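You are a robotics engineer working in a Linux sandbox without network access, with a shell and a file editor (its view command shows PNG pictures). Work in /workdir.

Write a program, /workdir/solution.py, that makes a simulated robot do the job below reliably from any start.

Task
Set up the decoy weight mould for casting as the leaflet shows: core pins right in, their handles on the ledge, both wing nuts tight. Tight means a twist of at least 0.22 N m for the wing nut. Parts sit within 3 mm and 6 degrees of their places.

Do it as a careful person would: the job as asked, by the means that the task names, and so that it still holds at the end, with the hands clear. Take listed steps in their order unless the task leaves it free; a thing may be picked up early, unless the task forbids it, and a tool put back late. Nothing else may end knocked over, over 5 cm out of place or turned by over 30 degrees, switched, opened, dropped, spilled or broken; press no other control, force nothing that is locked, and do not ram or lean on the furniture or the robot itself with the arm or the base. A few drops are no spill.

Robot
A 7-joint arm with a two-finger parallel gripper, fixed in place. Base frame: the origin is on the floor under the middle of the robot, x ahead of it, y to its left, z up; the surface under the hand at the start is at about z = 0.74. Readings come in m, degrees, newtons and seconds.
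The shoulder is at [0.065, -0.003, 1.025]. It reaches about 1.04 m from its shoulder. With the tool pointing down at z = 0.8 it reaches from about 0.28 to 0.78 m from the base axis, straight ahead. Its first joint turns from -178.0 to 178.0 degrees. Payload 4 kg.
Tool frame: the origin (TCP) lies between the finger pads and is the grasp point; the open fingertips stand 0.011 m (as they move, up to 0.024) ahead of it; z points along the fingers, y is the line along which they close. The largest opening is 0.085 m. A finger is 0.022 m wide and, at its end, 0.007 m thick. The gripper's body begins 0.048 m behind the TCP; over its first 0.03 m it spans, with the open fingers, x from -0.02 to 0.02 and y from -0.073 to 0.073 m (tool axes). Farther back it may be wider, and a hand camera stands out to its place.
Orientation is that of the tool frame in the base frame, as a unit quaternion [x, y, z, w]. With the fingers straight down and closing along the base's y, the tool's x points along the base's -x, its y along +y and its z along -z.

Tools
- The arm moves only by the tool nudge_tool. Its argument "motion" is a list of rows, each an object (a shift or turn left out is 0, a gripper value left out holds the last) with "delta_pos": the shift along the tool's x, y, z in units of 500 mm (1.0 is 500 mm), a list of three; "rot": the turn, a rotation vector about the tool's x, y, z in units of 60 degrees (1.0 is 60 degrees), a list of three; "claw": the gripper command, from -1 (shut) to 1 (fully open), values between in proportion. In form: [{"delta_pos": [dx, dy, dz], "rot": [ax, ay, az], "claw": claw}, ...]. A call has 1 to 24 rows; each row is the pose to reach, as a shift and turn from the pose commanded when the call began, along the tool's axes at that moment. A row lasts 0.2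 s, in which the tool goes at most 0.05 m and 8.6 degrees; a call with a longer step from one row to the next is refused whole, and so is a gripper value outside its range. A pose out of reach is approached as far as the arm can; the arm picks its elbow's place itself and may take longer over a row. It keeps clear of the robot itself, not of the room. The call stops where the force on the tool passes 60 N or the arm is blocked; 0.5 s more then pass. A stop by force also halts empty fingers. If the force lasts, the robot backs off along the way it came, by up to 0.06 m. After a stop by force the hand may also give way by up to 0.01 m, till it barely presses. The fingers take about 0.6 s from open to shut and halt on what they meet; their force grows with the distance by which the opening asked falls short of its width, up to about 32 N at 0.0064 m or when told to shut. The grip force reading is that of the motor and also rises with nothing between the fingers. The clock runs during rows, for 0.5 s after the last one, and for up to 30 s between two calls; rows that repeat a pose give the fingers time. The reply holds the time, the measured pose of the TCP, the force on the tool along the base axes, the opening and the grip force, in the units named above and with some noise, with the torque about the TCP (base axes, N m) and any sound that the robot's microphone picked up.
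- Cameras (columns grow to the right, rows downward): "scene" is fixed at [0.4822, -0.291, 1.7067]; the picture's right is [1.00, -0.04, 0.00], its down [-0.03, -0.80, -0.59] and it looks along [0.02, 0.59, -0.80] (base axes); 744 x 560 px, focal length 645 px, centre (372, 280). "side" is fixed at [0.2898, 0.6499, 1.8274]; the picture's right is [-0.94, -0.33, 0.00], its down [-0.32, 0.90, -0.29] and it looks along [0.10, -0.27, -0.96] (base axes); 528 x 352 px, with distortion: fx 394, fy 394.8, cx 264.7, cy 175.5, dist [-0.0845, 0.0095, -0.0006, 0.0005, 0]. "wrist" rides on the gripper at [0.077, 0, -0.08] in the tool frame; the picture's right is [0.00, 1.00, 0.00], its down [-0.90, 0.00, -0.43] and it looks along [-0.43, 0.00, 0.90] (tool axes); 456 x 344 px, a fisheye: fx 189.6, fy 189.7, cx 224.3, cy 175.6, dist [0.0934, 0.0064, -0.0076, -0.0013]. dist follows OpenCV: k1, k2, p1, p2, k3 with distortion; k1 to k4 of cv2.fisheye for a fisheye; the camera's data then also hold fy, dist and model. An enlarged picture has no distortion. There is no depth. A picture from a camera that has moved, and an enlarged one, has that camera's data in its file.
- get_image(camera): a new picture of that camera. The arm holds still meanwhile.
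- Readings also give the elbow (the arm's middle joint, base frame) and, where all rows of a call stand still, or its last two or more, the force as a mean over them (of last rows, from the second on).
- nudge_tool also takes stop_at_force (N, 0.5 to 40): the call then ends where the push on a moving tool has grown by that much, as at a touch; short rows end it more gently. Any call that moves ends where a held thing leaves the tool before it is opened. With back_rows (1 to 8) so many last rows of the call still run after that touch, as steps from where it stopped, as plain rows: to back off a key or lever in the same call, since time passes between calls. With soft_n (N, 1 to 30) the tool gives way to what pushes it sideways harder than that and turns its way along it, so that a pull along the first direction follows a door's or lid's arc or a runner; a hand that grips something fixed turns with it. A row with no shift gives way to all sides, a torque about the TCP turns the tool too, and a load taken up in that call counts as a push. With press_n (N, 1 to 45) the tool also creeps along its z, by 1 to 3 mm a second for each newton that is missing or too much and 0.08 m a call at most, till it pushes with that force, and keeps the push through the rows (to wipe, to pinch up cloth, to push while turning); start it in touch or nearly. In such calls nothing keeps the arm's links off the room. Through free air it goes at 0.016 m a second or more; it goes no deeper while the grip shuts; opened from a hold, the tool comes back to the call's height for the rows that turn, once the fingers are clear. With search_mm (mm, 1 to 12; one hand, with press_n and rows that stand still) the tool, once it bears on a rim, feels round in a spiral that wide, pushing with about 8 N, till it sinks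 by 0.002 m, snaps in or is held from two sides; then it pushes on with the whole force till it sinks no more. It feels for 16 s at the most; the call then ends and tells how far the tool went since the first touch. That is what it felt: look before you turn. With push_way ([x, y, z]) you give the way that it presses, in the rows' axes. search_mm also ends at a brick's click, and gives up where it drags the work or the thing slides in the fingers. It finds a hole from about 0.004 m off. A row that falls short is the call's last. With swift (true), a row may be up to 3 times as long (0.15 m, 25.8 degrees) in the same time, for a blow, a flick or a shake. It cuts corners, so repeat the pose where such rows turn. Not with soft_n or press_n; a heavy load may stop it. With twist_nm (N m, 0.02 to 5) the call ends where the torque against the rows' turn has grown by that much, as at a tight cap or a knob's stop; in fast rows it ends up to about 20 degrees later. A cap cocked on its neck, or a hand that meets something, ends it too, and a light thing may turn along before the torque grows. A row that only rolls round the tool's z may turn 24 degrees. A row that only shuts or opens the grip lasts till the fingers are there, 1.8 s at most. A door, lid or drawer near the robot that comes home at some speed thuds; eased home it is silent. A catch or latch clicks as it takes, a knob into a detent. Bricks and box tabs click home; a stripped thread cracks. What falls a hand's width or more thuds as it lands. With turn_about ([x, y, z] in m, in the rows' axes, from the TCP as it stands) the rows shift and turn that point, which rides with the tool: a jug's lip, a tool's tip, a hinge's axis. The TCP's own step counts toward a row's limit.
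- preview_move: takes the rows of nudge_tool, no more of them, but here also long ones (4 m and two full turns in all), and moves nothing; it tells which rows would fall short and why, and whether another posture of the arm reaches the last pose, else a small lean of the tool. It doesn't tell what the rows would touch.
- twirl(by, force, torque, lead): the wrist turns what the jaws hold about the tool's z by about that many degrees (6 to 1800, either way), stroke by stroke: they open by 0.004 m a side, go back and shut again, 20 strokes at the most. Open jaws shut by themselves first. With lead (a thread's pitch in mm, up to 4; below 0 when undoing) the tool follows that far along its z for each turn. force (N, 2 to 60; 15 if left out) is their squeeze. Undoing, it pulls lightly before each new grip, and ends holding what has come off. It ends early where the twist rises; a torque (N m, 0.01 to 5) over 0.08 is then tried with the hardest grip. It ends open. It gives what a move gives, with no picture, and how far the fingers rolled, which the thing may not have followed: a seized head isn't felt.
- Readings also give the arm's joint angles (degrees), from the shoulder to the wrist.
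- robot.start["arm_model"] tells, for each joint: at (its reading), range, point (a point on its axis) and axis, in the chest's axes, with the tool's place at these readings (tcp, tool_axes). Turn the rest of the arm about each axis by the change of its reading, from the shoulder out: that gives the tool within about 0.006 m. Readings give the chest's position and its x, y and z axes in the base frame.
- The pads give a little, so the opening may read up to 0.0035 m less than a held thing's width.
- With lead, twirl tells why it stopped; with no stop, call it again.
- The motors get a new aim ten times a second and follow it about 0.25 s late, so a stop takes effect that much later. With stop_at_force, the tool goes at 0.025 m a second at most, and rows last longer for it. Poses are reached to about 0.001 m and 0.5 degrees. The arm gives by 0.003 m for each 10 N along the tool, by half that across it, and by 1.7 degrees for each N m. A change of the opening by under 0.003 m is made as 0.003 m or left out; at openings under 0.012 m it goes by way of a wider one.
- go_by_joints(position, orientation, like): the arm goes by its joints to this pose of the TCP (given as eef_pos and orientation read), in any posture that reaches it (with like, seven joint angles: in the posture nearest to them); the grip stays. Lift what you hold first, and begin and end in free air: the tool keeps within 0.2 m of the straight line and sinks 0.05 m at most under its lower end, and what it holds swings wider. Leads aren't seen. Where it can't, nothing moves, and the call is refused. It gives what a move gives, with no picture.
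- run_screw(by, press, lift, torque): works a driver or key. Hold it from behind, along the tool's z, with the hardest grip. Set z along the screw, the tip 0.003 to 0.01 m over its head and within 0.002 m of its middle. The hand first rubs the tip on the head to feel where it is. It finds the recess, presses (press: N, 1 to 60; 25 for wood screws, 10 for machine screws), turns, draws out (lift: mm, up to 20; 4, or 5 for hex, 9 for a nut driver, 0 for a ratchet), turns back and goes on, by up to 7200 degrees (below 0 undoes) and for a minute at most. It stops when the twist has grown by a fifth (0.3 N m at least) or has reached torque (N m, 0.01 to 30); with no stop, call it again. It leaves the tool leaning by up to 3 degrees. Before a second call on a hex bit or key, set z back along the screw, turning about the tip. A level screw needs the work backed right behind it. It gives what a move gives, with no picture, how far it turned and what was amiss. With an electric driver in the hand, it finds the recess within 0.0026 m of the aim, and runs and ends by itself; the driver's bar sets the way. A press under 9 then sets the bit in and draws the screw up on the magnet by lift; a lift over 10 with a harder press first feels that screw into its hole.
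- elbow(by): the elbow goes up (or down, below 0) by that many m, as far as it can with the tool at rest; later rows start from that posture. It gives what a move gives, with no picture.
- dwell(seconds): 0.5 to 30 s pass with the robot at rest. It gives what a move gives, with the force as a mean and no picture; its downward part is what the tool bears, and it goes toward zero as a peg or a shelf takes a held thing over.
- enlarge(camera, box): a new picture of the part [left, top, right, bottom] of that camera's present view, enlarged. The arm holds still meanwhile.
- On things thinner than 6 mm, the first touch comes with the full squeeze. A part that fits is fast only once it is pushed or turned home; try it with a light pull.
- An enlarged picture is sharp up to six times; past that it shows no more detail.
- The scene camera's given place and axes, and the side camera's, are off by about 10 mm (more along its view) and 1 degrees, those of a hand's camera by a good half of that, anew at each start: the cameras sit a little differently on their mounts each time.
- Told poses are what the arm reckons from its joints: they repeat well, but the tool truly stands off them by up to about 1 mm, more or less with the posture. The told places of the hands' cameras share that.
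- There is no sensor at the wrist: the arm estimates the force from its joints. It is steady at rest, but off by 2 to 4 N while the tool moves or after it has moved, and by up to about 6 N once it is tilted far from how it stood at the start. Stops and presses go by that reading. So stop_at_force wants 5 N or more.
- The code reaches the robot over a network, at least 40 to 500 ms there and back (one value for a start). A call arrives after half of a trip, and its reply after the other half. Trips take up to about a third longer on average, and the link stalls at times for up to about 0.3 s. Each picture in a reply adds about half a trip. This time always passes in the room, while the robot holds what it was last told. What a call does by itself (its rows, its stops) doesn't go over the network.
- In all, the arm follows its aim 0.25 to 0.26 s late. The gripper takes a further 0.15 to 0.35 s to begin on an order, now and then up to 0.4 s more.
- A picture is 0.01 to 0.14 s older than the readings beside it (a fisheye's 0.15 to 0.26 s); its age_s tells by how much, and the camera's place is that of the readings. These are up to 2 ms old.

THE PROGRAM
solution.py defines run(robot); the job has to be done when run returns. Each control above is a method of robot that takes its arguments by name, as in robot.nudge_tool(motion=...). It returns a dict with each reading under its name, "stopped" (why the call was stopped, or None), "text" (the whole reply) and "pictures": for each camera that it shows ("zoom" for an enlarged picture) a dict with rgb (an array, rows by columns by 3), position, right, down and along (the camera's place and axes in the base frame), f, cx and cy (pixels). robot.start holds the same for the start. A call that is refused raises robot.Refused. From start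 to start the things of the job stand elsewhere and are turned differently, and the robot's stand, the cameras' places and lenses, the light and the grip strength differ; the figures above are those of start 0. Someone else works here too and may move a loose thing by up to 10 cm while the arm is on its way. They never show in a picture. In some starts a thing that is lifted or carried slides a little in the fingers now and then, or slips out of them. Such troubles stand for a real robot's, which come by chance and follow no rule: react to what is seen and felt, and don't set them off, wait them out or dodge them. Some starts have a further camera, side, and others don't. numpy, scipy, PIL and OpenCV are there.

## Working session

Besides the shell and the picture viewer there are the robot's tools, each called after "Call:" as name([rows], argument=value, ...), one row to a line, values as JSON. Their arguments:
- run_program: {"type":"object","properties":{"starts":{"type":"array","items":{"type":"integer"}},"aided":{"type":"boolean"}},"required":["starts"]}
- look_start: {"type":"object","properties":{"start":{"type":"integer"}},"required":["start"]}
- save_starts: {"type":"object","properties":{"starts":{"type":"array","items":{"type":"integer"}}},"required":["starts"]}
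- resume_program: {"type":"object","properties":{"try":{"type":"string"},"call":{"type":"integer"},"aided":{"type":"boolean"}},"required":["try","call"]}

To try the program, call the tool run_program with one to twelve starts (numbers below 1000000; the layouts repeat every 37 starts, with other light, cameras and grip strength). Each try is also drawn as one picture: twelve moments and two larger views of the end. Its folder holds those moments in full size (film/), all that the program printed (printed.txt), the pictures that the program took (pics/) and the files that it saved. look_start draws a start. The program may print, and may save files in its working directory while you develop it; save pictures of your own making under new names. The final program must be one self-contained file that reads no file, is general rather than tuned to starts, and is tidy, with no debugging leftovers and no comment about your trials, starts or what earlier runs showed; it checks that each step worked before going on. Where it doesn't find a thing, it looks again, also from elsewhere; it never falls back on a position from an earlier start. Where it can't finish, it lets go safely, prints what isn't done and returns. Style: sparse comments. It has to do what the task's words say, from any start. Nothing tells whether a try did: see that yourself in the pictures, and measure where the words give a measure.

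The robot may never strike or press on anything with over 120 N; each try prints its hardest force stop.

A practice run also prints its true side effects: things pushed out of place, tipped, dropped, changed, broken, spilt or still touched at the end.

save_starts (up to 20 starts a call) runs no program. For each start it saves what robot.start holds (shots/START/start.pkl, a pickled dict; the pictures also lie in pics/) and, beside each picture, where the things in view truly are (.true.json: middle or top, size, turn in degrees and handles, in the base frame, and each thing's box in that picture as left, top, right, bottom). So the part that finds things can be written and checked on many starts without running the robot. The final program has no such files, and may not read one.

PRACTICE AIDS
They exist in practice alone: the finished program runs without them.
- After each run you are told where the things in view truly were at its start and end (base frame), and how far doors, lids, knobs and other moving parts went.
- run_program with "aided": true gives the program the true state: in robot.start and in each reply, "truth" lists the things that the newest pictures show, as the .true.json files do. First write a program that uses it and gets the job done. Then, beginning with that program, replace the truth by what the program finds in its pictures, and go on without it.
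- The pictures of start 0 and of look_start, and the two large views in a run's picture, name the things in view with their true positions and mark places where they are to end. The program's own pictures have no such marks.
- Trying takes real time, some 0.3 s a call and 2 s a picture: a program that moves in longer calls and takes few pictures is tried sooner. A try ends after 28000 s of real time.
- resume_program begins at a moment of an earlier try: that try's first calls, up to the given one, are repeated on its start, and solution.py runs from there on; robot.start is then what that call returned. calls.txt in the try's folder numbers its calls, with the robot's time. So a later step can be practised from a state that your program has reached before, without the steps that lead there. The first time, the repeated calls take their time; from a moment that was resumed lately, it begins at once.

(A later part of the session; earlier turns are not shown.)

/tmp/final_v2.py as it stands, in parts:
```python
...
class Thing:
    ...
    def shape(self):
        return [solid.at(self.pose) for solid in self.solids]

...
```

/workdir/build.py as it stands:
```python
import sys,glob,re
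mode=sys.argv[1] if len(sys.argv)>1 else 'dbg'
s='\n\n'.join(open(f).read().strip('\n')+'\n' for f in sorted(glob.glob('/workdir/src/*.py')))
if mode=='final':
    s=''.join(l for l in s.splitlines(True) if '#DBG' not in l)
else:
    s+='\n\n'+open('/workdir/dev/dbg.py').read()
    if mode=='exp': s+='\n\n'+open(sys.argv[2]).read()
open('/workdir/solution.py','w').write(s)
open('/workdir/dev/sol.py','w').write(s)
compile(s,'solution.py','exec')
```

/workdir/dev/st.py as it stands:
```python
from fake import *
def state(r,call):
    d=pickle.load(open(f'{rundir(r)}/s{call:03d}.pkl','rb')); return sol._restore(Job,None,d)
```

```bash
cd /workdir; cat src/c_things.py; cat src/d_spot.py
```

```text
class Solid:
    """A box, or with taper a cone's stump about z, whose radius grows by that much for each m of height."""

    def __init__(self, pose, half, taper=None):
        self.pose, self.half, self.taper = pose, np.array(half), taper

    def at(self, pose):
        return Solid(pose * self.pose, self.half, self.taper)

    def distance(self, points):
        q = self.pose.local(points)
        d = np.abs(q) - self.half
        if self.taper is not None:
            radius = self.half[0] + self.taper * q[..., 2].clip(*self.half[2] * PAIR)
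            d[..., 0], d[..., 1] = np.hypot(q[..., 0], q[..., 1]) - radius, -1
        return np.linalg.norm(np.maximum(d, 0), axis=-1) + np.minimum(d.max(-1), 0)

    def balls(self):
        """Spheres (x, y, z, radius) that fill it."""
        r = max(self.half.min(), 0.0025)
        steps = [np.linspace(r - h, h - r, int(2 * (h - r) / r + 1.9)) if h > r else [0] for h in self.half]
        centres = self.pose(lattice(*steps))
        return np.c_[centres, np.full(len(centres), 1.15 * r)]

    def corners(self, margin):
        x, y, z = self.half + margin
        if self.taper is None:
            return self.pose(lattice(x * PAIR, y * PAIR, z * PAIR))
        return self.pose(circles(*[(x + self.taper * h, h) for h in z * PAIR], n=12)[:, :3])

    def flanks(self, eye, n=8):
        """The two straight edges that a round solid shows to the eye."""
        e = self.pose.local(eye)
        cosine = (self.half[0] + self.taper * e[2]) / max(np.hypot(*e[:2]), 1e-6)
        if abs(cosine) > 0.9:
            return np.zeros((0, 6))
        ends = [[(self.half[0] + self.taper * z) * heading(bearing(e) + a) + z * EZ for z in self.half[2] * PAIR]
                for a in np.arccos(cosine) * PAIR]
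        return placed(np.vstack([segment(a, b, n) for a, b in ends]), self.pose)


def box(x, y, z0, z1, at=(0, 0)):
    return Solid(Pose([*at, (z0 + z1) / 2]), [x, y, (z1 - z0) / 2])


def cone(r0, r1, z0, z1, at=(0, 0)):
    return Solid(Pose([*at, (z0 + z1) / 2]), [(r0 + r1) / 2, (r0 + r1) / 2, (z1 - z0) / 2], (r1 - r0) / (z1 - z0))


def circles(*sizes, n=24):
    return np.vstack([arc(z * EZ, r, n) for r, z in sizes])


def polyline(corners, step):
    return np.vstack([segment(a, b, int(np.linalg.norm(np.subtract(b, a)) / step) + 1)
                      for a, b in zip(corners, corners[1:])])


def frame(x, y, z, step):
    return polyline([[x, y, z], [-x, y, z], [-x, -y, z], [x, -y, z], [x, y, z]], step)


def unhidden(edges, eye, solids):
    """The edges that no solid hides from the eye."""
    way = eye - edges[:, :3]
    way /= np.linalg.norm(way, axis=1, keepdims=True)
    rays = edges[:, None, :3] + way[:, None] * np.geomspace(0.001, 0.07, 22)[:, None]
    free = np.ones(len(edges), bool)
    for solid in solids:
        free[free] = solid.distance(rays[free]).min(1) > -0.0002
    return edges[free]


def lying(height, tilt=90, axis=EY):
    return Pose(height * EZ, turn(tilt * DEG * axis))


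# A way that a thing can lie: its pose over the bench, the turn in degrees after which it looks alike, and the
# marks that it shows, as (colour, points).
Rest = namedtuple('Rest', 'pose period marks')
# Where the fingers take a thing, its width there, and how far the fingertips pass that point.
Hold = namedtuple('Hold', 'point width past')


class Thing:
    """A thing on the bench. Its origin lies under its middle as it stands upright.

    places: where its kind goes on the mould, turned by any multiple of spin. entry: how far above its place it
    first meets the mould. sure: the share of its outline that must lie on edges for it to count as seen.
    size: its rough radius. area: what it covers from above. roll: the hand's best roll when fitting it.
    play: how far from its place it may be seen. stood: its pose over the bench when let go to stand it up.
    aside: how far from its place, along the mould's y, it comes down so as to clear its neighbours.
    """
    name, colour, count, solids, rests, rims = '', 'steel', 0, [], [], np.zeros((0, 6))
    round, axis, size, height, roll, most_lean, play = True, 0, 0.0, 0.0, 0.0, np.pi, 0.003
    stood, aside = lying(0, 0), 0.0

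    def __init__(self, pose, rest=0, score=0.0):
        self.pose, self.rest, self.score = pose, rest, score
        self.share, self.done = 0.0, False

    def shape(self):
        return [solid.at(self.pose) for solid in self.solids]

    def middle(self):
        return self.pose(self.height / 2 * EZ)

    def outline(self, eye):
        flanks = [solid.flanks(eye) for solid in self.solids if solid.taper is not None]
        return unhidden(np.vstack([self.rims] + flanks), eye, self.solids)

    def caught(self, width):
        return -0.0045 < width - self.hold.width < 0.002

    @property
    def glints(self):
        """Whether streaks of light drown its edges."""
        return isinstance(self, Pin) and self.rest > 0


class Pin(Thing):
    name, count = 'guide pin', 2
    size, height, area, sure = 0.005, 0.032, 0.0003, 0.32
    places, spin, entry = PIN_HOLES - 0.016 * EZ, 15, 0.016
    hold = Hold(0.025 * EZ, 0.0098, 0.006)
    solids = [cone(0.0049, 0.0049, 0.0012, 0.0308)]
    rims = circles((0.0037, 0.032), (0.0049, 0.0308), (0.0049, 0.0012), (0.0037, 0))
    rests = [
        Rest(lying(0, 0), 0, [('grey', circles((0.0022, 0.032), n=6)), ('-grey', circles((0.008, 0.032), n=12))]),
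        Rest(lying(0.0049), 180, [('grey', segment([-0.0049, 0, 0.003], [-0.0049, 0, 0.029], 10)),
                                  ('-grey', lattice([0], [0], [-0.009, -0.007, -0.005, 0.037, 0.039, 0.041])),
                                  ('-grey', lattice([0], 0.009 * PAIR, np.linspace(0.0032, 0.0288, 5)))])]


class Core(Thing):
    name, count, colour, round, axis = 'core pin', 4, 'red', False, 1
    size, height, area, sure, play = 0.02, 0.016, 0.00055, 0.45, 0.002
    places, spin, entry, aside = CAVITIES + [0, -0.0447, -0.008], 360, 0.008, -0.003
    hold = Hold(0.008 * EZ, 0.016, 0.005)
    solids = [box(0.008, 0.018, 0.002, 0.014), box(0.006, 0.016, 0, 0.016),
              cone(0.0025, 0.0025, 0.018, 0.073).at(lying(0.008, -90, EX))]
    rims = np.vstack([frame(0.006, 0.016, 0.016, 0.003)] + [frame(0.008, 0.018, z, 0.003) for z in (0.014, 0.002)])
    rests = [Rest(lying(0, 0), 360, [('red', frame(0.005, 0.015, 0.015, 0.005)),
                                     ('-red', frame(0.013, 0.023, 0.01, 0.008)),
                                     ('steel', segment([0, 0.024, 0.009], [0, 0.068, 0.009]))])]


class Top(Thing):
    name, count, round, most_lean = 'mould top', 1, False, 25 * DEG
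    size, height, area, sure = 0.06, TOP_THICK, 0.01, 0.45
    places, spin, entry, aside = np.zeros((1, 3)), 180, STUD_TOP, 0.0007
    hold = Hold(0.017 * EZ, 0.052, 0.006)
    solids = [box(0.105, 0.026, 0, TOP_THICK)]
    rims = np.vstack([frame(0.1046, 0.0257, TOP_THICK, 0.006)]
                     + [arc(hole + TOP_THICK * EZ, r, 20) for holes, r in
                        ((PIN_HOLES, 0.0053), (STUDS, 0.0047), (CAVITIES, 0.0062)) for hole in holes])
    rests = [Rest(lying(0, 0), 180, [('grey', frame(0.101, 0.022, TOP_THICK, 0.015)),
                                     ('-grey', frame(0.11, 0.031, TOP_THICK, 0.015))])]


class Collar(Thing):
    name, count, colour = 'brass collar', 2, 'brass'
    size, height, area, sure = 0.011, 0.008, 0.00035, 0.32
    places, spin, entry = STUDS + TOP_THICK * EZ, 15, STUD_TOP - TOP_THICK
    hold = Hold(0.004 * EZ, 0.022, 0.003)
    solids = [cone(0.011, 0.011, 0.0004, 0.0076)]
    rims = circles((0.0052, 0.008), (0.0108, 0.0078), (0.011, 0.0004), n=32)
    rests = [Rest(lying(0, 0), 0, [('brass', circles((0.0082, 0.008), n=12)),
                                   ('-brass', circles((0.016, 0.005), n=12))])]


class Nut(Thing):
    name, count, round, roll, most_lean = 'wing nut', 2, False, 80 * DEG, 9 * DEG
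    size, height, area, sure = 0.018, 0.02, 0.00035, 0.36
    places, spin, entry = STUDS + 0.03 * EZ, 15, STUD_TOP - 0.03
    hub, tips = Hold(0.006 * EZ, 0.016, 0.0045), Hold(0.014 * EZ, 0.039, 0.005)
    stood = lying(0.009, 16, EX)
    solids = [cone(0.0085, 0.007, 0, 0.012), box(0.0155, 0.002, 0.006, 0.0115)] + [
        box(0.003, 0.001, 0.013, 0.019, (x, 0)) for x in 0.0165 * PAIR]
    wing = [(0.008, 0.0037), (0.0155, 0.0065), (0.0196, 0.014), (0.0183, 0.0193), (0.014, 0.02), (0.0075, 0.0123)]
    rims = circles((0.007, 0.012), (0.00425, 0.012), (0.0085, 0))
    flank = [('steel', lattice(0.002 * PAIR, [0.007], [0.003, 0.0065, 0.01])),
             ('steel', np.vstack([lattice(x * PAIR, [0.002], [z])
                                  for x, z in ((0.011, 0.009), (0.015, 0.012), (0.016, 0.017))])),
             ('-steel', lattice([-0.005, 0, 0.005], [0.002], [0.019])),
             ('-steel', lattice(0.026 * PAIR, [0.002], [0.006, 0.011, 0.016])),
             ('-steel', lattice([-0.018, -0.013, 0.013, 0.018], [0], [-0.001]))]
    rests = [
        Rest(lying(0, 0), 180, [
            ('steel', circles((0.0056, 0.012), n=10)),
            ('-steel', circles((0.0015, 0.012), n=3)),
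            ('-steel', np.vstack([arc(0.012 * EZ, 0.012, 4, a, a + 2) for a in (0.57, 3.71)])),
            ('steel', lattice([-0.017, -0.015, 0.015, 0.017], [0], [0.0197]))]),
        Rest(lying(0.0084, 97, EX), 360, flank), Rest(lying(0.0123, 122, EX), 360, flank)]

    @property
    def hold(self):
        return self.tips if self.rest else self.hub

    def caught(self, width):
        # Squeezed by its wing tips, it tends to roll till the fingers meet its hub.
        return self.hub.width - 0.0045 < width < self.hold.width + 0.002

    def outline(self, eye):
        wings = [polyline([[s * r, y, z] for r, z in self.wing[first:]], 0.002) for s in PAIR
                 for y, first in ((np.sign(eye[1]) * 0.0019, 0), (-np.sign(eye[1]) * 0.0017, 2))]
        return np.vstack([Thing.outline(self, eye), unhidden(np.vstack(wings), eye, self.solids[:1])])


class Cup(Thing):
    name, count, colour = 'pouring cup', 4, 'copper'
    size, height, area, sure = 0.013, 0.03, 0.0006, 0.38
    places, spin, entry = CAVITIES + 0.0135 * EZ, 15, 0.0085
    hold = Hold(0.024 * EZ, 0.0255, 0.007)
    solids = [cone(0.0058, 0.0058, 0, 0.008), cone(0.011, 0.0131, 0.008, 0.03)]
    rims = circles((0.0131, 0.03), (0.0111, 0.03), (0.011, 0.008), (0.0058, 0), n=32)
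    flank = [('copper', lattice([0], [-0.008, 0, 0.008], [0.011, 0.019, 0.027])),
             ('copper', segment([0, -0.005, 0.002], [0, 0.005, 0.002], 3)),
             ('-copper', lattice([0], 0.012 * PAIR, [0, 0.002])),
             ('-copper', lattice([0], 0.017 * PAIR, [0.0133, 0.02, 0.0267]))]
    rests = [
        Rest(lying(0, 0), 0, [('copper', circles((0.005, 0.03), (0.0105, 0.03), n=12)),
                              ('-copper', circles((0.017, 0.027), n=16))]),
        Rest(lying(0.0103, 84.5), 360, flank), Rest(lying(0.008, 75.5), 360, flank)]


class Block(Thing):
    name, count, round = 'pin block', 1, False
    size, height, sure = 0.06, 0.013, 0.3
    solids = [box(0.1, 0.0425, 0, 0.013)]
    rims = frame(0.1, 0.0425, 0.013, 0.006)
    rests = [Rest(lying(0, 0), 180, [('pale', frame(0.096, 0.038, 0.013, 0.015)),
                                     ('-pale', frame(0.105, 0.047, 0.013, 0.015))])]


class Stray(Thing):
    """A thing that lies awry, known only by the patch that it covers; the fingers close across yaw."""
    round = False

    def __init__(self, kind, patch, yaw):
        middle = flat(patch.mean(0), yaw)
        x, y, _ = middle.local(patch).T
        low, high = np.percentile(y[np.abs(x) < 0.012], (1, 99))
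        super().__init__(middle * Pose([0, (low + high) / 2, -0.008]))
        length = 0.075 if kind is Core else np.abs(x).max()
        self.kind, self.name, self.hold = kind, kind.name, Hold(0.008 * EZ, high - low, 0.007)
        self.solids = [box(length, max(np.abs(y).max(), 0.01), -0.3 * length, 0.02)]

    def caught(self, width):
        return width > 0.003


class Base(Thing):
    """The mould's lower half; its origin is the middle of its face."""
    solids = [box(0.13, 0.0565, -FACE, -0.018, (0, -0.0155)), box(0.105, 0.026, -0.018, 0),
              box(0.066, 0.0195, -0.018, -0.008, (0, -0.0465))]
    solids += [cone(0.004, 0.004, 0, STUD_TOP, stud[:2]) for stud in STUDS]
    rims = np.vstack([arc(hole, 0.0051, 24) for hole in PIN_HOLES] + [arc(s + STUD_TOP * EZ, 0.003, 16) for s in STUDS]
                     + [arc([x, y, -0.0165], 0.00435, 12) for x in 0.119 * PAIR for y in (-0.061, 0.033)]
                     + [arc(c, r, 8, -1.1, 1.1, 0.017) for c in CAVITIES for r in 0.011 * PAIR])

    def outline(self, eye):
        edges = [self.rims]
        for s in PAIR:
            if s * eye[0] < 0.09:
                edges += [segment([s * 0.1046, -0.023, 0], [s * 0.1046, 0.023, 0], 10),
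                          segment([s * 0.13, -0.068, -0.0194], [s * 0.13, 0.037, -0.0194], 10)]
            if s * eye[1] < 0.015:
                edges += [segment([-0.1, s * 0.0257, 0], [0.1, s * 0.0257, 0], 30)]
        return np.vstack(edges)


class Leaflet(Thing):
    """Its origin is the middle of its foot."""
    half, slant = 0.21, 0.297 * np.array([0, np.sin(30 * DEG), np.cos(30 * DEG)])
    solids = [Solid(Pose(slant / 2, turn(-30 * DEG * EX)) * Pose([0, 0.03, 0]), [0.215, 0.034, 0.152]),
              box(0.215, 0.11, -0.005, 0.005, (0, 0.11))]


KINDS = Top, Block, Core, Cup, Collar, Nut, Pin
def tones(view):
    """Log brightness and two log colour ratios of a view."""
    r, g, b = cv2.split(np.log(cv2.GaussianBlur(view.rgb.astype(np.float32), (0, 0), 0.7) + 8))
    return cv2.merge([(r + g) / 2, r - g, g - b])


def rectangle(size, step, yaw, x0, x1, y0, y1):
    x, y = np.meshgrid(*[(np.arange(size) - size // 2) * step] * 2)
    u, v = x * np.cos(yaw) + y * np.sin(yaw), y * np.cos(yaw) - x * np.sin(yaw)
    inner = np.minimum(np.minimum(u - x0, x1 - u), np.minimum(v - y0, y1 - v))
    return np.clip(inner / step + 0.5, 0, 1).astype(np.float32)


def spot_base(view, middle, half, step, yaws):
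    """Best match, in front of the robot, of a bright bar on a dark plate on wood: score and the mould's pose."""
    plan = Plan(view, middle, half, step)
    x, y, _ = np.moveaxis(plan.points - SHOULDER, -1, 0)
    workable = (x > 0.05) & (0.28 < np.hypot(x, y)) & (np.hypot(x, y) < 0.9)
    tone = plan.of(tones(view))
    light, warm = tone[..., 0], tone[..., 1] + tone[..., 2]
    size, best = 2 * int(0.17 / step) + 1, (-np.inf, None)
    for yaw in yaws:
        bar = rectangle(size, step, yaw, -0.105, 0.105, -0.026, 0.026)
        plate = rectangle(size, step, yaw, -0.13, 0.13, -0.072, 0.041)
        around = rectangle(size, step, yaw, -0.145, 0.145, -0.087, 0.056)
        bar, plate, around = (m / m.sum() for m in (bar, plate - bar, around - plate))

        def mean(image, mask):
            return cv2.filter2D(image, -1, mask)

        score = np.minimum(mean(light, bar - plate), mean(light, around - plate) + 0.2)
        score = np.minimum(score, np.minimum(mean(warm, around - plate), mean(warm, around - bar))) + 0.3 * score
        score[~workable | (mean(plan.seen.astype(np.float32), plate) < 0.8)] = -9
        _, top, _, (column, row) = cv2.minMaxLoc(score)
        if top > best[0]:
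            best = top, flat(plan.points[row, column], yaw)
    return best


def pads_outline(width):
    tip, edges = fingertip(width), []
    for s in (-1, 1):
        y0, y1, z0, z1 = s * (width / 2 + 0.0015), s * (width / 2 + 0.00657), tip - 0.03755, tip - 0.0035
        edges += [segment([0.011, y, z0 + 0.001], [0.011, y, z1 - 0.001], 16) for y in (y0, y1)]
        edges += [segment([0.011, y0, z], [0.011, y1, z], 8)[1:-1] for z in (z0, z1)]
    return np.vstack(edges)


def spot_leaflet(view, mould):
    """The pose of the middle of the leaflet's foot, from its white margin."""
    tone = tones(view)
    white = cv2.GaussianBlur(np.clip(tone[..., 0] - tone[..., 1] - np.abs(tone[..., 2]), 4, 6), (0, 0), 1)

    def rim(inset):
        low, high = inset / 0.297 * Leaflet.slant, 0.7 * Leaflet.slant
        x = (Leaflet.half - inset) * EX
        return np.vstack([segment(low - x, low + x, 16), segment(low - x, high - x, 7), segment(low + x, high + x, 7)])

    x, y = np.meshgrid(np.arange(-0.3, 0.3, 0.008), np.arange(0.06, 0.42, 0.006))
    feet = mould(np.c_[x.ravel(), y.ravel(), np.full(x.size, -FACE)])
    best = -np.inf, None
    for yaw in bearing(mould.R[:, 0]) + np.arange(-45, 46, 2) * DEG:
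        inner, outer = (view.sample(white, view.px(feet[:, None] + flat([0, 0, 0], yaw)(rim(d)[:, :3])))
                        for d in (0.008, -0.008))
        score = np.minimum(inner - outer, 0.8).mean(1)
        if score.max() > best[0]:
            best = score.max(), flat(feet[score.argmax()], yaw)
    pose, _ = fit_pose([view], lambda eye: rim(0), best[1], [0.01, 0.01, 0, 0, 0, 0.03], (5, 4, 3, 2))
    return best[0], pose


def colours(view, grey):
    """How much each pixel has of each colour, from 0 to 1. grey is the tone of bare metal."""
    light, red, yellow = cv2.split(tones(view) - grey)
    wood = (np.abs(red - 0.27) < 0.08) & (np.abs(yellow - 0.44) < 0.1)
    light -= np.percentile(light[wood], 40) if wood.sum() > 100 else np.median(light)

    def over(value, limit, width):
        return np.clip((value - limit) / width + 0.5, 0, 1)

    tint = np.abs(red) + np.abs(yellow)
    maps = {'grey': over(-tint, -0.22, 0.2) * over(light, -1.3, 0.3),
            'steel': over(-tint, -0.42, 0.25) * over(light, -0.7, 0.3),
            'red': over(red, 0.62, 0.2) * over(0.55 * red - yellow, 0, 0.2),
            'copper': over(red, 0.43, 0.12) * over(yellow - 0.5 * red, 0, 0.2),
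            'brass': over(yellow + 0.6 * np.clip(light, -1, 0.5) - red, 0.45, 0.14) * over(-red, -0.4, 0.1),
            'pale': over(0.3 * light - red, -0.18, 0.08) * over(yellow, 0.22, 0.1) * over(-yellow, -0.55, 0.1),
            'wood': (over(-np.abs(red - 0.26), -0.14, 0.05) * over(-np.abs(yellow - 0.5), -0.22, 0.05)
                     * over(light, -0.9, 0.2))}
    return {**maps, **{'-' + name: 1 - image for name, image in maps.items()}}


def changed(view, before, level):
    """The pixels that differ from an earlier view, taken from about the same place, of things near that level."""
    pixels = np.moveaxis(np.indices(view.rgb.shape[:2])[::-1], 0, -1)
    now, then = tones(view)[..., 0], before.sample(tones(before)[..., 0], before.px(view.hit(pixels, level)))
    then += np.median(now - then)
    around = np.ones((3, 3), np.uint8)
    return (now > cv2.dilate(then, around) + 0.18) | (now < cv2.erode(then, around) - 0.18)


def marked(view, maps, marks, pose, shifts, least=0.45):
    """The shifts of the pose at which the marks have their colours, and how well they do."""
    worst, total = np.ones(len(shifts)), np.zeros(len(shifts))
    for colour, points in marks:
        if not len(shifts):
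            break
        uv = view.px(shifts[:, None] + pose(points[:, :3]))
        seen = view.inside(uv)
        share = (view.sample(maps[colour], uv) * seen).sum(1) / np.maximum(seen.sum(1), 0.6 * len(points))
        good = share >= least
        shifts, worst, total = shifts[good], np.minimum(worst, share)[good], (total + share)[good]
    return shifts, (worst + total / len(marks)) / 2


def spot(view, maps, kind, index, level, middle, half):
    """Things of a kind that, by their colours, lie in that way and at that level."""
    rest, period, marks = kind.rests[index]
    x, y = np.meshgrid(*[np.arange(-half, half, 0.003 if kind.size > 0.05 else 0.0012)] * 2)
    grid = np.c_[x.ravel() + middle[0], y.ravel() + middle[1], np.full(x.size, level)]
    colour, points = marks[0]
    centre = rest(points[:, :3].mean(0))
    blur = int(np.clip(1.4 * kind.size * view.f / np.linalg.norm(view.cam.p - middle), 6, 40))
    near = cv2.blur(maps[colour], (blur, blur))
    uv = view.px(grid + centre[2] * EZ)
    seen = view.inside(uv, 4)
    column, row = uv[seen].astype(int).T
    places = grid[seen][near[row, column] > 0.15]
    found = []
    for yaw in np.arange(0, max(period, 1), 3 if kind in (Top, Block, Core) else 12) * DEG:
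        pose = flat([0, 0, 0], yaw) * rest.shifted(-centre * [1, 1, 0])
        shifts, scores = marked(view, maps, marks, pose, places[::len(places) // 6000 + 1])
        found += [(score, *shift, yaw) for shift, score in zip(shifts, scores)]
    found, things = np.array(found).reshape(-1, 5), []
    while len(found) and len(things) < 10:
        best = found[found[:, 0].argmax()]
        close = np.hypot(*(found[:, 1:3] - best[1:3]).T) < max(1.3 * kind.size, 0.017)
        ties = found[close & (found[:, 0] > best[0] - 0.02)]
        turns = wrap(ties[:, 4] - best[4], max(period, 1) * DEG)
        pose = flat(ties[:, 1:4].mean(0), best[4] + turns[np.abs(turns) < 0.5].mean())
        things.append(kind(pose * rest.shifted(-centre * [1, 1, 0]), index, best[0]))
        found = found[~close]
    return things


def hidden(point, eye, solids, margin):
    ray = point + np.linspace(0, 1, 80)[:, None] * (eye - point)
    return any(solid.distance(ray).min() < margin for solid in solids)


def overlay(thing, view, image):
    """Lays the thing's silhouette on the patch of its colour. Gives that pose and how alike they are."""
    middle, best = thing.middle(), (0.0, thing.pose)
    centre, scale = view.px(middle), view.f / np.linalg.norm(view.cam.p - middle)
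    half, span = int(0.026 * scale), int(0.011 * scale)

    def crop(array, half):
        return cv2.warpAffine(np.float32(array), np.c_[np.eye(2), half - centre], (2 * half + 1,) * 2)

    image = cv2.GaussianBlur(crop(image, half + span), (0, 0), 0.0005 * scale) + 1e-3
    for yaw in np.arange(0, thing.rests[thing.rest].period, 6) * DEG:
        pose = flat(middle, yaw) * thing.pose.shifted(-middle)
        # The flanks of steel mirror the bench.
        shape, around = (crop(view.covered([solid.at(pose) for solid in thing.solids], margin), half)
                         for margin in (-0.001 * (thing.colour == 'steel'), 0.004))
        alike = cv2.matchTemplate(image, shape, cv2.TM_CCORR_NORMED, mask=around)
        _, score, _, shift = cv2.minMaxLoc(np.nan_to_num(alike, posinf=0))
        if score > best[0]:
            best = score, pose.shifted(view.hit(centre + shift - span, middle[2]) - middle)
    return best[1], best[0]


def rate(thing, view, maps):
    """Lays the thing on the view's edges and scores it by edges and colours."""
    _, period, marks = thing.rests[thing.rest]

    def tinted(pose):
        return marked(view, maps, marks, pose, np.zeros((1, 3)), 0)[1][0]

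    sigma = [0.002, 0.002, 0, 0, 0, 0.06 if period else 0]
    pose, alike = overlay(thing, view, maps[thing.colour]) if thing.round and thing.rest else (thing.pose, 0)
    if thing.glints:
        fits = [(pose, max(3 * (alike - 0.74) - 1.5 * (1 - tinted(pose)), 0))]
    else:
        fits = [snap(view, thing.outline, pose, sigma, 0.003), fit_pose([view], thing.outline, pose, sigma, (3, 2, 2))]
    if isinstance(thing, Nut) and thing.rest == 1:
        # On its side it rocks till one wing meets the bench.
        fits += [snap(view, thing.outline, pose * flat([0, 0, 0], rock), sigma, 0.003) for rock in 12 * DEG * PAIR]
    scores = [tinted(pose) + share for pose, share in fits]
    # A rough match does for a thing that lies, as it is stood up and looked at again.
    thing.pose, thing.share = fits[np.argmax(scores)]
    thing.score, thing.share = np.array([max(scores), thing.share]) + LENIENCE * bool(thing.rest)
    thing.parts = thing.score - thing.share, thing.share  #DBG
```

```bash
cd /workdir; cat src/i_job.py; cat dev/fake.py; cat dev/resume.py; ls runs/053_start58 runs/053_start58/pics
```

```text
def leant(pose, pivot):
    """The pose, leant about the pivot towards the robot as little as the arm needs."""
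    axis = np.cross(heading(bearing(pivot - SHOULDER)), EZ)
    options = [Pose(pivot, turn(lean * DEG * axis)) * pose.shifted(-pivot) for lean in np.arange(0, 12, 0.25)]
    return next((option for option in options if reachable(option, REACH - 0.003)), options[-1])


class Job(Handler):
    """The leaflet's steps."""

    def __init__(self, robot):
        super().__init__(robot)
        self.steps = [(kind, i) for kind in (Pin, Core, Top, Collar, Nut, Cup) for i in range(kind.count)]
        self.fitted = {}

    def to_do(self):
        return [step for step in self.steps if step not in self.fitted]

    def make_way(self, thing, view):
        """Brings a thing that can't be taken as it lies to where it can."""
        if isinstance(thing, Top) and apart(thing.middle(), SHOULDER) > 0.7:
            blocker, way = self.draw_nearer(thing, view)
            if blocker is not None:
                self.move_aside(*self.find(type(blocker), blocker.middle()), way)
        else:
            self.move_aside(thing, view)

    def move_aside(self, thing, view, avoid=()):
        """Moves the thing by its proper grip; else a loose neighbour that is in the way; else the thing by any grip."""
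        if self.shift(thing, view, avoid):
            return
        middle = thing.middle()
        gaps = {other: min(solid.distance(middle) for solid in other.shape()) for other in self.things
                if not other.done and other is not thing and not isinstance(other, Block)}
        for other in sorted(gaps, key=gaps.get)[:1]:
            if gaps[other] < thing.size + 0.04 and self.shift(*self.find(type(other), other.middle()), [middle]):
                return
        patch = view.hit(np.argwhere(view.covered(thing.shape(), 0))[::5, ::-1], middle[2])
        patch[:, 2] = self.level(middle, thing) + 0.008
        self.forget(thing)
        self.gather(type(thing), patch)
        self.retrieve()

    def fetch(self, kind, goals, near):
        """Takes a thing of the kind in such a way that it can be brought to one of the goals; gives that goal."""
        for _ in range(8):
            thing, view = self.find(kind, near)
            plan = None if thing.rest else self.plan(thing, goals, kind.entry + 0.008, kind.roll, kind.most_lean)
            if plan is None:
                self.make_way(thing, view)
            elif self.pick(thing, view, *plan[:2]):
                return plan[2]
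            near = thing.middle()
        raise Trouble(f'a {kind.name} could not be taken')

    def sight(self, view, point, but=None):
        """How far the mould stands off its reckoned place near the point, as the view shows it."""
        parts = [thing for thing in self.things if thing.done and thing not in (self.leaflet, but)]
        edges = np.vstack([self.seen(view, thing) for thing in parts])
        if len(edges) < 10:
            return np.zeros(3)
        here = Pose(point)
        edges = placed(edges, here.inv())
        sigma = [0.001] * 3 + [0.002] * 3
        x, _ = fit_edges([view], lambda x: [placed(edges, here.nudged(x))], sigma, (5, 4, 3, 2, 2))
        dbg('sight', view.n, np.round(x * 1e3, 2), _)  #DBG
        dbg_mark(view, placed(edges, here.nudged(x)))  #DBG
        return x[:3]

    def aim(self, goal):
        """Gives the tool's pose with the held thing home, from a look at it and one at the mould."""
        if not self.in_hand():
            raise Trouble(f'a {self.held.name} sits askew in the fingers')
        view = self.arm.look((goal.p + self.base.pose.p) / 2, 0.11)
        tool = goal.shifted(self.sight(view, goal.p)) * self.inside.inv()
        room = clearance([tool], hand_balls(self.arm.width), self.solids())[0]
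        if room < -0.002 or not reachable(tool, REACH + 0.004):
            raise Trouble(f'a {self.held.name} slid too far in the fingers')
        return tool

    def insert(self, goal):
        """Lowers the held thing into its place, feeling for it if need be, and lets go. Gives the tool's pose there."""
        arm, thing = self.arm, self.held
        for attempt in range(3):
            tool = self.aim(goal)
            aside = thing.aside * (1 + attempt / 3) * self.base.pose.R[:, 1]
            heights = np.linspace(thing.entry + 0.001, 0.002, int(thing.entry / 0.002) + 1)
            down = [tool.shifted(z * EZ + aside * (z < 0.016)) for z in heights]
            down += [tool.shifted(z * EZ) for z in (0.002, 0.0005, -0.001)]
            arm.line(down[0].shifted(0.002 * EZ), 0.002, rest=1)
            arm.rows(down, stop_at_force=7)
            self.keep()
            gap = (arm.pose.p - tool.p)[2]
            dbg('down', np.round(goal.local((arm.pose * self.inside).p) * 1e3, 2), gap)  #DBG
            search = thing.round and attempt > 0 and gap > thing.entry - 0.003
            if search:
                arm.rows([arm.aim] * 4, True, press_n=8, search_mm=1 + 2 * attempt, push_way=(-arm.pose.R[2]).tolist())
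            if search or 0.0015 < gap < thing.entry - 0.003:
                arm.rise(tool.p[2] - arm.pose.p[2] - 0.008, 0.002, stop_at_force=18)
            self.keep()
            if (arm.pose.p - tool.p)[2] < 0.0018 and apart(arm.pose.p, tool.p) < (0.006 if search else 0.0025):
                grip = arm.pose
                self.let_go()
                return grip
            arm.line(tool.shifted((thing.entry + 0.007) * EZ), 0.005, loaded=True)
            self.keep()
        raise Trouble(f'a {thing.name} would not go in')

    def start_thread(self, goal):
        """Sets the held nut on its stud and turns it till it holds against a light pull; gives the stud's place."""
        arm = self.arm
        for attempt in range(3):
            tool = self.aim(goal)
            stud = (tool * self.inside).p
            arm.line(tool.shifted((Nut.entry + 0.003) * EZ), 0.002, rest=1)
            arm.line(tool, 0.002, stop_at_force=6)
            self.keep()
            dbg('on stud', np.round(goal.local((arm.pose * self.inside).p) * 1e3, 2))  #DBG
            start, pivot = arm.pose, stud + Nut.entry * EZ
            angles = np.arange(0, min(attitude(start)[1] + 95 * DEG, np.pi), 7.5 * DEG)
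            arm.rows([leant(flat(pivot, -a) * start.shifted(-pivot), pivot) for a in angles],
                     press_n=6 + 3 * attempt, push_way=(-start.R[2]).tolist())
            low = arm.pose.p[2]
            arm.rise(0.006, 0.001, stop_at_force=12)
            self.keep()
            dbg('pull', arm.pose.p[2] - low, 'sank', start.p[2] - low)  #DBG
            if arm.pose.p[2] - low < 0.002:
                return stud
            arm.rise(0.005)
            arm.line(tool.shifted((Nut.entry + 0.007) * EZ))
            self.keep()
        raise Trouble('a wing nut would not take the thread')

    def tighten(self, stud):
        """Runs the nut down by half turns till the torque shows that it is tight."""
        arm, nut = self.arm, self.held
        self.held, nut.pose = None, Pose(stud)
        out, high, idle, careful = bearing(stud - SHOULDER), Nut.entry - 0.0006, [], False
        point, width, past = nut.hold
        upright = Pose(stud + (point[2] - past + fingertip(width)) * EZ, downward(out))
        home = leant(upright.shifted(high * EZ), stud + (high + 0.003) * EZ).shifted(-high * EZ)

        def at(roll):
            return Pose(home.p + high * EZ, home.R @ turn(-roll * EZ))

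        def rolled():
            return -bearing(home.R.T @ arm.pose.R[:, 0])

        def sweep(end):
            return [at(roll) for roll in np.linspace(rolled(), end, int(abs(end - rolled()) / (15 * DEG)) + 2)]

        arm.grip(0.054)
        arm.line(at(rolled()), 0.003, loaded=True)
        for stroke in range(24):
            if stroke:
                arm.grip(0.054)
            first = wrap(rolled() - 30 * DEG, np.pi) + 30 * DEG
            arm.rows(sweep(first), loaded=True)
            if np.linalg.norm(arm.pose.p - at(first).p) > 0.0012:
                arm.line(at(first), rest=1)
            idle.append(arm.twist)
            arm.aim = arm.pose
            arm.grip(0)
            if arm.width < 0.008:
                raise Trouble('a wing nut is not on its stud')
            twists, firm = [0.0], False
            while rolled() > -(126 if firm else 86) * DEG:
                roll = rolled()
                step = 2.5 * DEG if firm else 15 * DEG if careful or high < 0.0014 else roll + np.pi / 2
                pause = [at(roll - step)] if step < 0.3 else []
                stopped = not arm.rows(sweep(roll - step) + pause, loaded=True, twist_nm=0.7)
                high = max(high - PITCH * (roll - rolled()) / (2 * np.pi), 0.0)
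                careful = careful or stopped
                twists.append(arm.twist - np.mean(idle))
                firm = max(twists[-2:]) > FIRM
                dbg('twist', arm.twist, np.mean(idle), 'high', high, 'stroke', stroke, np.round(twists[-6:], 2), 3) if firm or stopped else 0  #DBG
                if min(twists[-6:]) > FIRM or min(twists[-3:]) > FIRM and np.mean(twists[-3:]) > FIRM + 0.1:
                    nut.pose = flat(stud, bearing(arm.pose.R[:, 0]))
                    arm.grip(0.045)
                    arm.rise(0.04, loaded=True)
                    arm.raise_elbow()
                    return
        raise Trouble('a wing nut would not get tight')

    def locate(self, view, thing):
        """A fitted thing's place and its pose as the view shows them, and the share of its outline that is seen."""
        goal = thing.pose.shifted(self.sight(view, thing.pose.p, thing))
        edges = placed(self.seen(view, thing), thing.pose.inv())
        sigma = [0.001, 0.001, 0.0005, 0, 0, 0 if thing.round else 0.05]
        areas = [(0, 0.0025)] + [(out, 0.007) for out in (0.009, 0.02, 0.031) if isinstance(thing, Core)]
        fits = [snap(view, lambda eye: edges, goal * Pose(-out * EY), sigma, reach) for out, reach in areas]
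        fits.append(fit_pose([view], lambda eye: edges, goal, sigma, (14, 10, 8, 6, 4, 3, 2)))
        return goal, *max(fits, key=lambda fit: fit[1])

    def shows(self, view, thing):
        """Whether the view shows the thing in its place on the mould."""
        goal, pose, share = self.locate(view, thing)
        dbg('confirm', view.n, thing.name, 0, np.round(goal.local(pose.p) * 1e3, 2), share, round(angle_between(goal, pose) / DEG, 1), np.round(thing.pose.local(pose.p) * 1e3, 1), _truth(self, thing))  #DBG
        return (share > thing.sure and np.linalg.norm(pose.p - goal.p) < thing.play
                and angle_between(goal, pose) < 3 * DEG)

    def confirm(self, thing):
        """Looks for the thing in its place, from where the hand is and, if need be, from above."""
        half = max(0.035, 1.9 * thing.size)
        if self.shows(self.arm.look(thing.pose.p, half), thing):
            return True
        view = self.view(thing.pose(thing.height * EZ), max(0.17, 1.6 * half), half)
        return view is not None and self.shows(view, thing)

    def fit(self, kind, index):
        goals = [self.base.pose * flat(kind.places[index], a * DEG) for a in range(0, 360, kind.spin)]
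        goal = self.fetch(kind, goals, goals[0].p)
        thing = self.held
        self.travel((goal * self.inside.inv()).shifted((kind.entry + 0.007) * EZ))
        dbg_state(self)  #DBG
        if kind is Nut:
            self.tighten(self.start_thread(goal))
        else:
            grip = self.insert(goal)
            thing.pose = goal
            if not self.confirm(thing):
                self.travel(grip.shifted(0.05 * EZ), thing.hold.width + 0.006)
                if not self.take(thing, grip, 0.006, kind.entry + 0.01):
                    self.forget(thing)
                    self.lost = kind, goal.p
                raise Trouble(f'a {kind.name} is not seen in its place')
        thing.done = True
        self.fitted[kind, index] = thing

    def push_home(self, core):
        """Takes a core pin that has backed out under the top by its handle, and slides it right in again."""
        arm, plan = self.arm, self.plan(core, [core.pose], 0.03)
        view = self.view(core.pose([0, -0.015, core.height]), 0.18, 0.055)
        goal, pose, share = (None, None, 0) if view is None else self.locate(view, core)
        if plan is None or share < core.sure:
            raise Trouble('a core pin has left its place under the top')
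        inside, width = core.pose.inv() * plan[0], core.hold.width + 0.005
        dbg('push home', view.n, np.round(goal.local(pose.p) * 1e3, 1), share)  #DBG
        self.travel((pose * inside).shifted(0.03 * EZ), width)
        if arm.line(pose * inside, 0.006, rest=1, stop_at_force=8):
            arm.grip(0)
            arm.line(goal * Pose(0.003 * EY) * inside, 0.0015, rest=1, stop_at_force=12)
            arm.rows([arm.pose] * 2, loaded=True)
            arm.grip(width)
        arm.rise(0.04, loaded=True)
        if not self.confirm(core):
            raise Trouble('a core pin is not right in')

    def review(self):
        """Looks over the mould, and strikes off what lies open to view but is no longer in its place."""
        self.before = self.overview()
        for (kind, index), thing in list(self.fitted.items()):
            cover = {Pin: (Top, 0), Top: (Collar, 0), Collar: (Nut, index), Nut: (Nut, index)}.get(kind)
            if cover in self.fitted or self.confirm(thing):
                continue
            if kind is Core and (Top, 0) in self.fitted:
                self.push_home(thing)
                self.before = self.overview()
                continue
            del self.fitted[kind, index]
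            self.forget(thing)
            self.lost = kind, thing.middle()
            raise Trouble(f'a {kind.name} has left its place')

    def advance(self):
        """Clears up after any mishap, then takes the next step. False once there is none."""
        if self.held is not None:
            self.put_back()
        if self.lost is not None:
            self.retrieve()
        if not self.fitted:
            self.survey()
        if self.setbacks or not self.to_do() or self.to_do()[0][0].colour == 'steel':
            self.review()
        for step in self.to_do()[:1]:
            self.fit(*step)
            return True
        return False

    def finish(self):
        for _ in range(45):
            dbg_state(self)  #DBG
            try:
                if not self.advance():
                    return
                self.setbacks = 0
            except (Trouble, self.arm.robot.Refused) as trouble:
                dbg('TROUBLE', trouble)  #DBG
                self.setbacks += 1
                if self.setbacks > 5:
                    raise
        raise Trouble('too much went wrong')

    def withdraw(self):
        """Sets down whatever is still held and lifts the hand clear."""
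        try:
            if self.held is not None:
                self.put_back()
        except (Trouble, self.arm.robot.Refused):
            if self.held is not None:
                self.lower_here()
        self.arm.line(within_reach(self.arm.pose.shifted(0.1 * EZ)), 0.03)


def run(robot):
    job = Job(robot)
    try:
        job.find_mould()
        job.finish()
        print('The mould is set up.')
    except (Trouble, robot.Refused) as trouble:
        left = ', '.join(kind.name for kind, _ in job.to_do())
        print(f'Stopped, as {trouble}.' + (f' Not fitted: {left}.' if left else ''))
    job.withdraw()
from tools import *
LAY=pickle.load(open('/workdir/dev/layouts.pkl','rb'))
def fake(i,cls=None):
    c=object.__new__(cls or Handler); L=LAY[i]
    c.bench=BENCH; c.base=Base(Pose(*L['base'])); c.leaflet=Leaflet(Pose(*L['foot'])); c.base.done=c.leaflet.done=True
    c.things=[c.base,c.leaflet]; c.held=c.inside=c.lost=c.before=None; c.spots=np.zeros((0,3)); c.most_strain=STRAIN; c.setbacks=0
    K={k.name:k for k in KINDS}
    for u in L['things']:
        k=K.get(u['name'])
        if k is None: continue
        p=flat([*u['centre'][:2],u['foot_top_z'][0]],u['yaw']*DEG)
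        if k is Core: p=p*Pose([0,-.0275,0])
        c.things.append(k(p,0,1.5))
    return c
def draw(c,extra=(),S=500):
    im=np.full((int(1.5*S),int(1.4*S),3),235,np.uint8); f=lambda p:(int((p[0]+.3)*S),int((1.0-p[1])*S))
    for r in (.3,.72): cv2.circle(im,f(SHOULDER),int(r*S),(180,180,180),1)
    for t in c.things:
        col={Top:(0,0,255),Base:(0,0,0),Leaflet:(0,160,0),Block:(200,200,100)}.get(type(t),(200,0,0))
        for s in t.shape()[:3 if not isinstance(t,Leaflet) else 1]:
            P=s.pose(np.array(list(itertools.product(*[(-h,h) for h in s.half]))))
            cv2.polylines(im,[cv2.convexHull(np.array([f(p) for p in P]))],True,col,1)
    for pose in extra:
        cv2.polylines(im,[np.array([f(p) for p in pose(np.array([[.105,.026,0],[-.105,.026,0],[-.105,-.026,0],[.105,-.026,0]]))])],True,(255,0,255),1)
    return im
if __name__=='__main__':
    ims=[]
    for i in range(20):
        c=fake(i); t=c.loose(Top)
        if not t: print(i,'no top'); continue
        t=t[0]; M=c.base.pose; d=t.pose.p-SHOULDER
        plan=c.plan(t,[M*flat([0,0,0],a*DEG) for a in (0,180)],.046)
        print(i,'r %.3f'%np.hypot(*d[:2]),'angle from radial %.0f'%(wrap(bearing(t.pose.R[:,0])-bearing(d),np.pi)/DEG),'mould r %.3f'%apart(M.p,SHOULDER),'ang %.0f'%(wrap(bearing(M.R[:,0])-bearing(M.p-SHOULDER),np.pi)/DEG),'lean %.0f'%(np.linalg.norm(attitude(plan[0])[0])/DEG) if plan else 'NONE')
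        if not plan: ims.append((i,draw(c)))
    mont.mont([a[1] for a in ims],'/workdir/m1.png',4,460,labels=[str(a[0]) for a in ims])
import sys,glob,base64,zlib,subprocess
a=sys.argv[1].split(':'); d=glob.glob(f'/workdir/runs/{int(a[0]):03d}_start{a[1]}')[0]
blob=base64.b64encode(zlib.compress(open(f'{d}/s{int(sys.argv[2]):03d}.pkl','rb').read())).decode()
body=open(sys.argv[3]).read() if len(sys.argv)>3 else "def run(robot):\n    _load(robot).finish()\n"
open('/tmp/exp.py','w').write(f"def _load(robot,cls=None):\n    import zlib,base64\n    return _restore(cls or globals().get('Job') or Handler,robot,_pk.loads(zlib.decompress(base64.b64decode('{blob}'))))\n"+body)
subprocess.run(['python3','/workdir/build.py','exp','/tmp/exp.py']); print(d.split('/')[-1])
runs/053_start58:
calls.txt
e006.pkl
film
film.png
pics
printed.txt
s015.pkl
s017.pkl
say.txt
solution.py
v001.pkl
v002.pkl
v003.pkl
v004.pkl
v005.pkl
v006.pkl
v007.pkl

runs/053_start58/pics:
000_scene.json
000_scene.png
000_side.json
000_side.png
000_wrist.json
000_wrist.png
003_zoom.json
003_zoom.png
005_zoom.json
005_zoom.png
008_zoom.json
008_zoom.png
011_zoom.json
011_zoom.png
013_zoom.json
013_zoom.png
017_zoom.json
017_zoom.png
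019_zoom.json
019_zoom.png
022_zoom.json
022_zoom.png
```

```bash
cd /workdir; cp /tmp/final_v2.py /tmp/final_v2_keep.py; python3 build.py; cat dev/tools.py; cat dev/show.py; python3 - <<'E'
import cv2,numpy as np
ims=[cv2.imread(f'runs/053_start{s}/pics/022_zoom.png') for s in (58,95,132)]
print([i.shape for i in ims])
cv2.imwrite('m1.png',np.vstack([i[int(.2*i.shape[0]):int(.85*i.shape[0])] for i in ims]))
E
```

```text
import sys,glob,pickle; sys.path[:0]=['/workdir/dev','/workdir']
from sol import *
import sol, mont
sol._STATE['quiet']=True
def rundir(r):
    if r is None: return sorted(glob.glob('/workdir/runs/*'))[-1]
    a=str(r).split(':'); return sorted(glob.glob(f'/workdir/runs/{int(a[0]):03d}_start'+(a[1] if len(a)>1 else '*')))[0]
def loadv(r,n):
    d=pickle.load(open(f'{rundir(r)}/v{n:03d}.pkl','rb'))
    v=View(dict(rgb=cv2.imdecode(d['png'],1),f=d['f'],cx=d['c'][0]+.5,cy=d['c'][1]+.5,position=d['p0'],right=d['R0'][:,0],down=d['R0'][:,1],along=d['R0'][:,2]),d['fix']); v.d=d; v.n=n; return v
def nviews(r): return len(glob.glob(rundir(r)+'/v*.pkl'))
def dots(v,P,im=None,col=(0,255,0)):
    im=v.rgb.copy() if im is None else im
    for u in v.px(np.array(P)[:,:3]):
        if np.abs(u).max()<3000: cv2.circle(im,tuple(np.round(u*8).astype(int)),7,col,-1,cv2.LINE_AA,3)
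    return im
def plane(v,O,A,B,ar,br,res=.0001,step=.005):
    a=np.arange(*ar,res); b=np.arange(*br,res)[::-1]
    P=O+a[None,:,None]*A+b[:,None,None]*B; uv=v.px(P).astype(np.float32)
    im=cv2.remap(v.rgb,uv[...,0],uv[...,1],cv2.INTER_CUBIC); im=(255*(im/255.)**.7).astype(np.uint8)
    for t in np.arange(np.ceil(ar[0]/step),ar[1]/step):
        x=int(round((t*step-ar[0])/res)); im[::4,min(x,im.shape[1]-1)]=(0,255,255); cv2.putText(im,'%g'%round(t*step*1e3),(x+1,10),0,.35,(0,255,0))
    for t in np.arange(np.ceil(br[0]/step),br[1]/step):
        y=len(b)-1-int(round((t*step-br[0])/res)); im[y,::4]=(0,255,255); cv2.putText(im,'%g'%round(t*step*1e3),(0,y-1),0,.35,(0,255,0))
    return im
if __name__=='__main__':
    r=sys.argv[1]; ids=[]
    for a in sys.argv[3:]:
        ids+=list(range(int(a.split('-')[0]),int(a.split('-')[-1])+1))
    cols=int(sys.argv[2]); mont.mont([loadv(r,i).rgb for i in ids],'/workdir/m1.png',cols,min(456,1600//cols),labels=[str(i) for i in ids])
from st import *
import os
r=sys.argv[1]; cols=int(sys.argv[2]); ids=[]
for a in sys.argv[3:]: ids+=list(range(int(a.split('-')[0]),int(a.split('-')[-1])+1))
ims=[]
for n in ids:
    v=loadv(r,n); f=rundir(r)+'/e%03d.pkl'%n
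    if os.path.exists(f):
        E=pickle.load(open(f,'rb')); ims.append(dots(v,E[::len(E)//150+1]))
    else: ims.append(v.rgb)
mont.mont(ims,'/workdir/m1.png',cols,min(400,1400//cols),labels=list(map(str,ids)))[ WARN:0@0.014] global loadsave.cpp:275 findDecoder imread_('runs/053_start95/pics/022_zoom.png'): can't open/read file: check file path/integrity
[ WARN:0@0.015] global loadsave.cpp:275 findDecoder imread_('runs/053_start132/pics/022_zoom.png'): can't open/read file: check file path/integrity
Traceback (most recent call last):
  File "<stdin>", line 3, in <module>
AttributeError: 'NoneType' object has no attribute 'shape'
```

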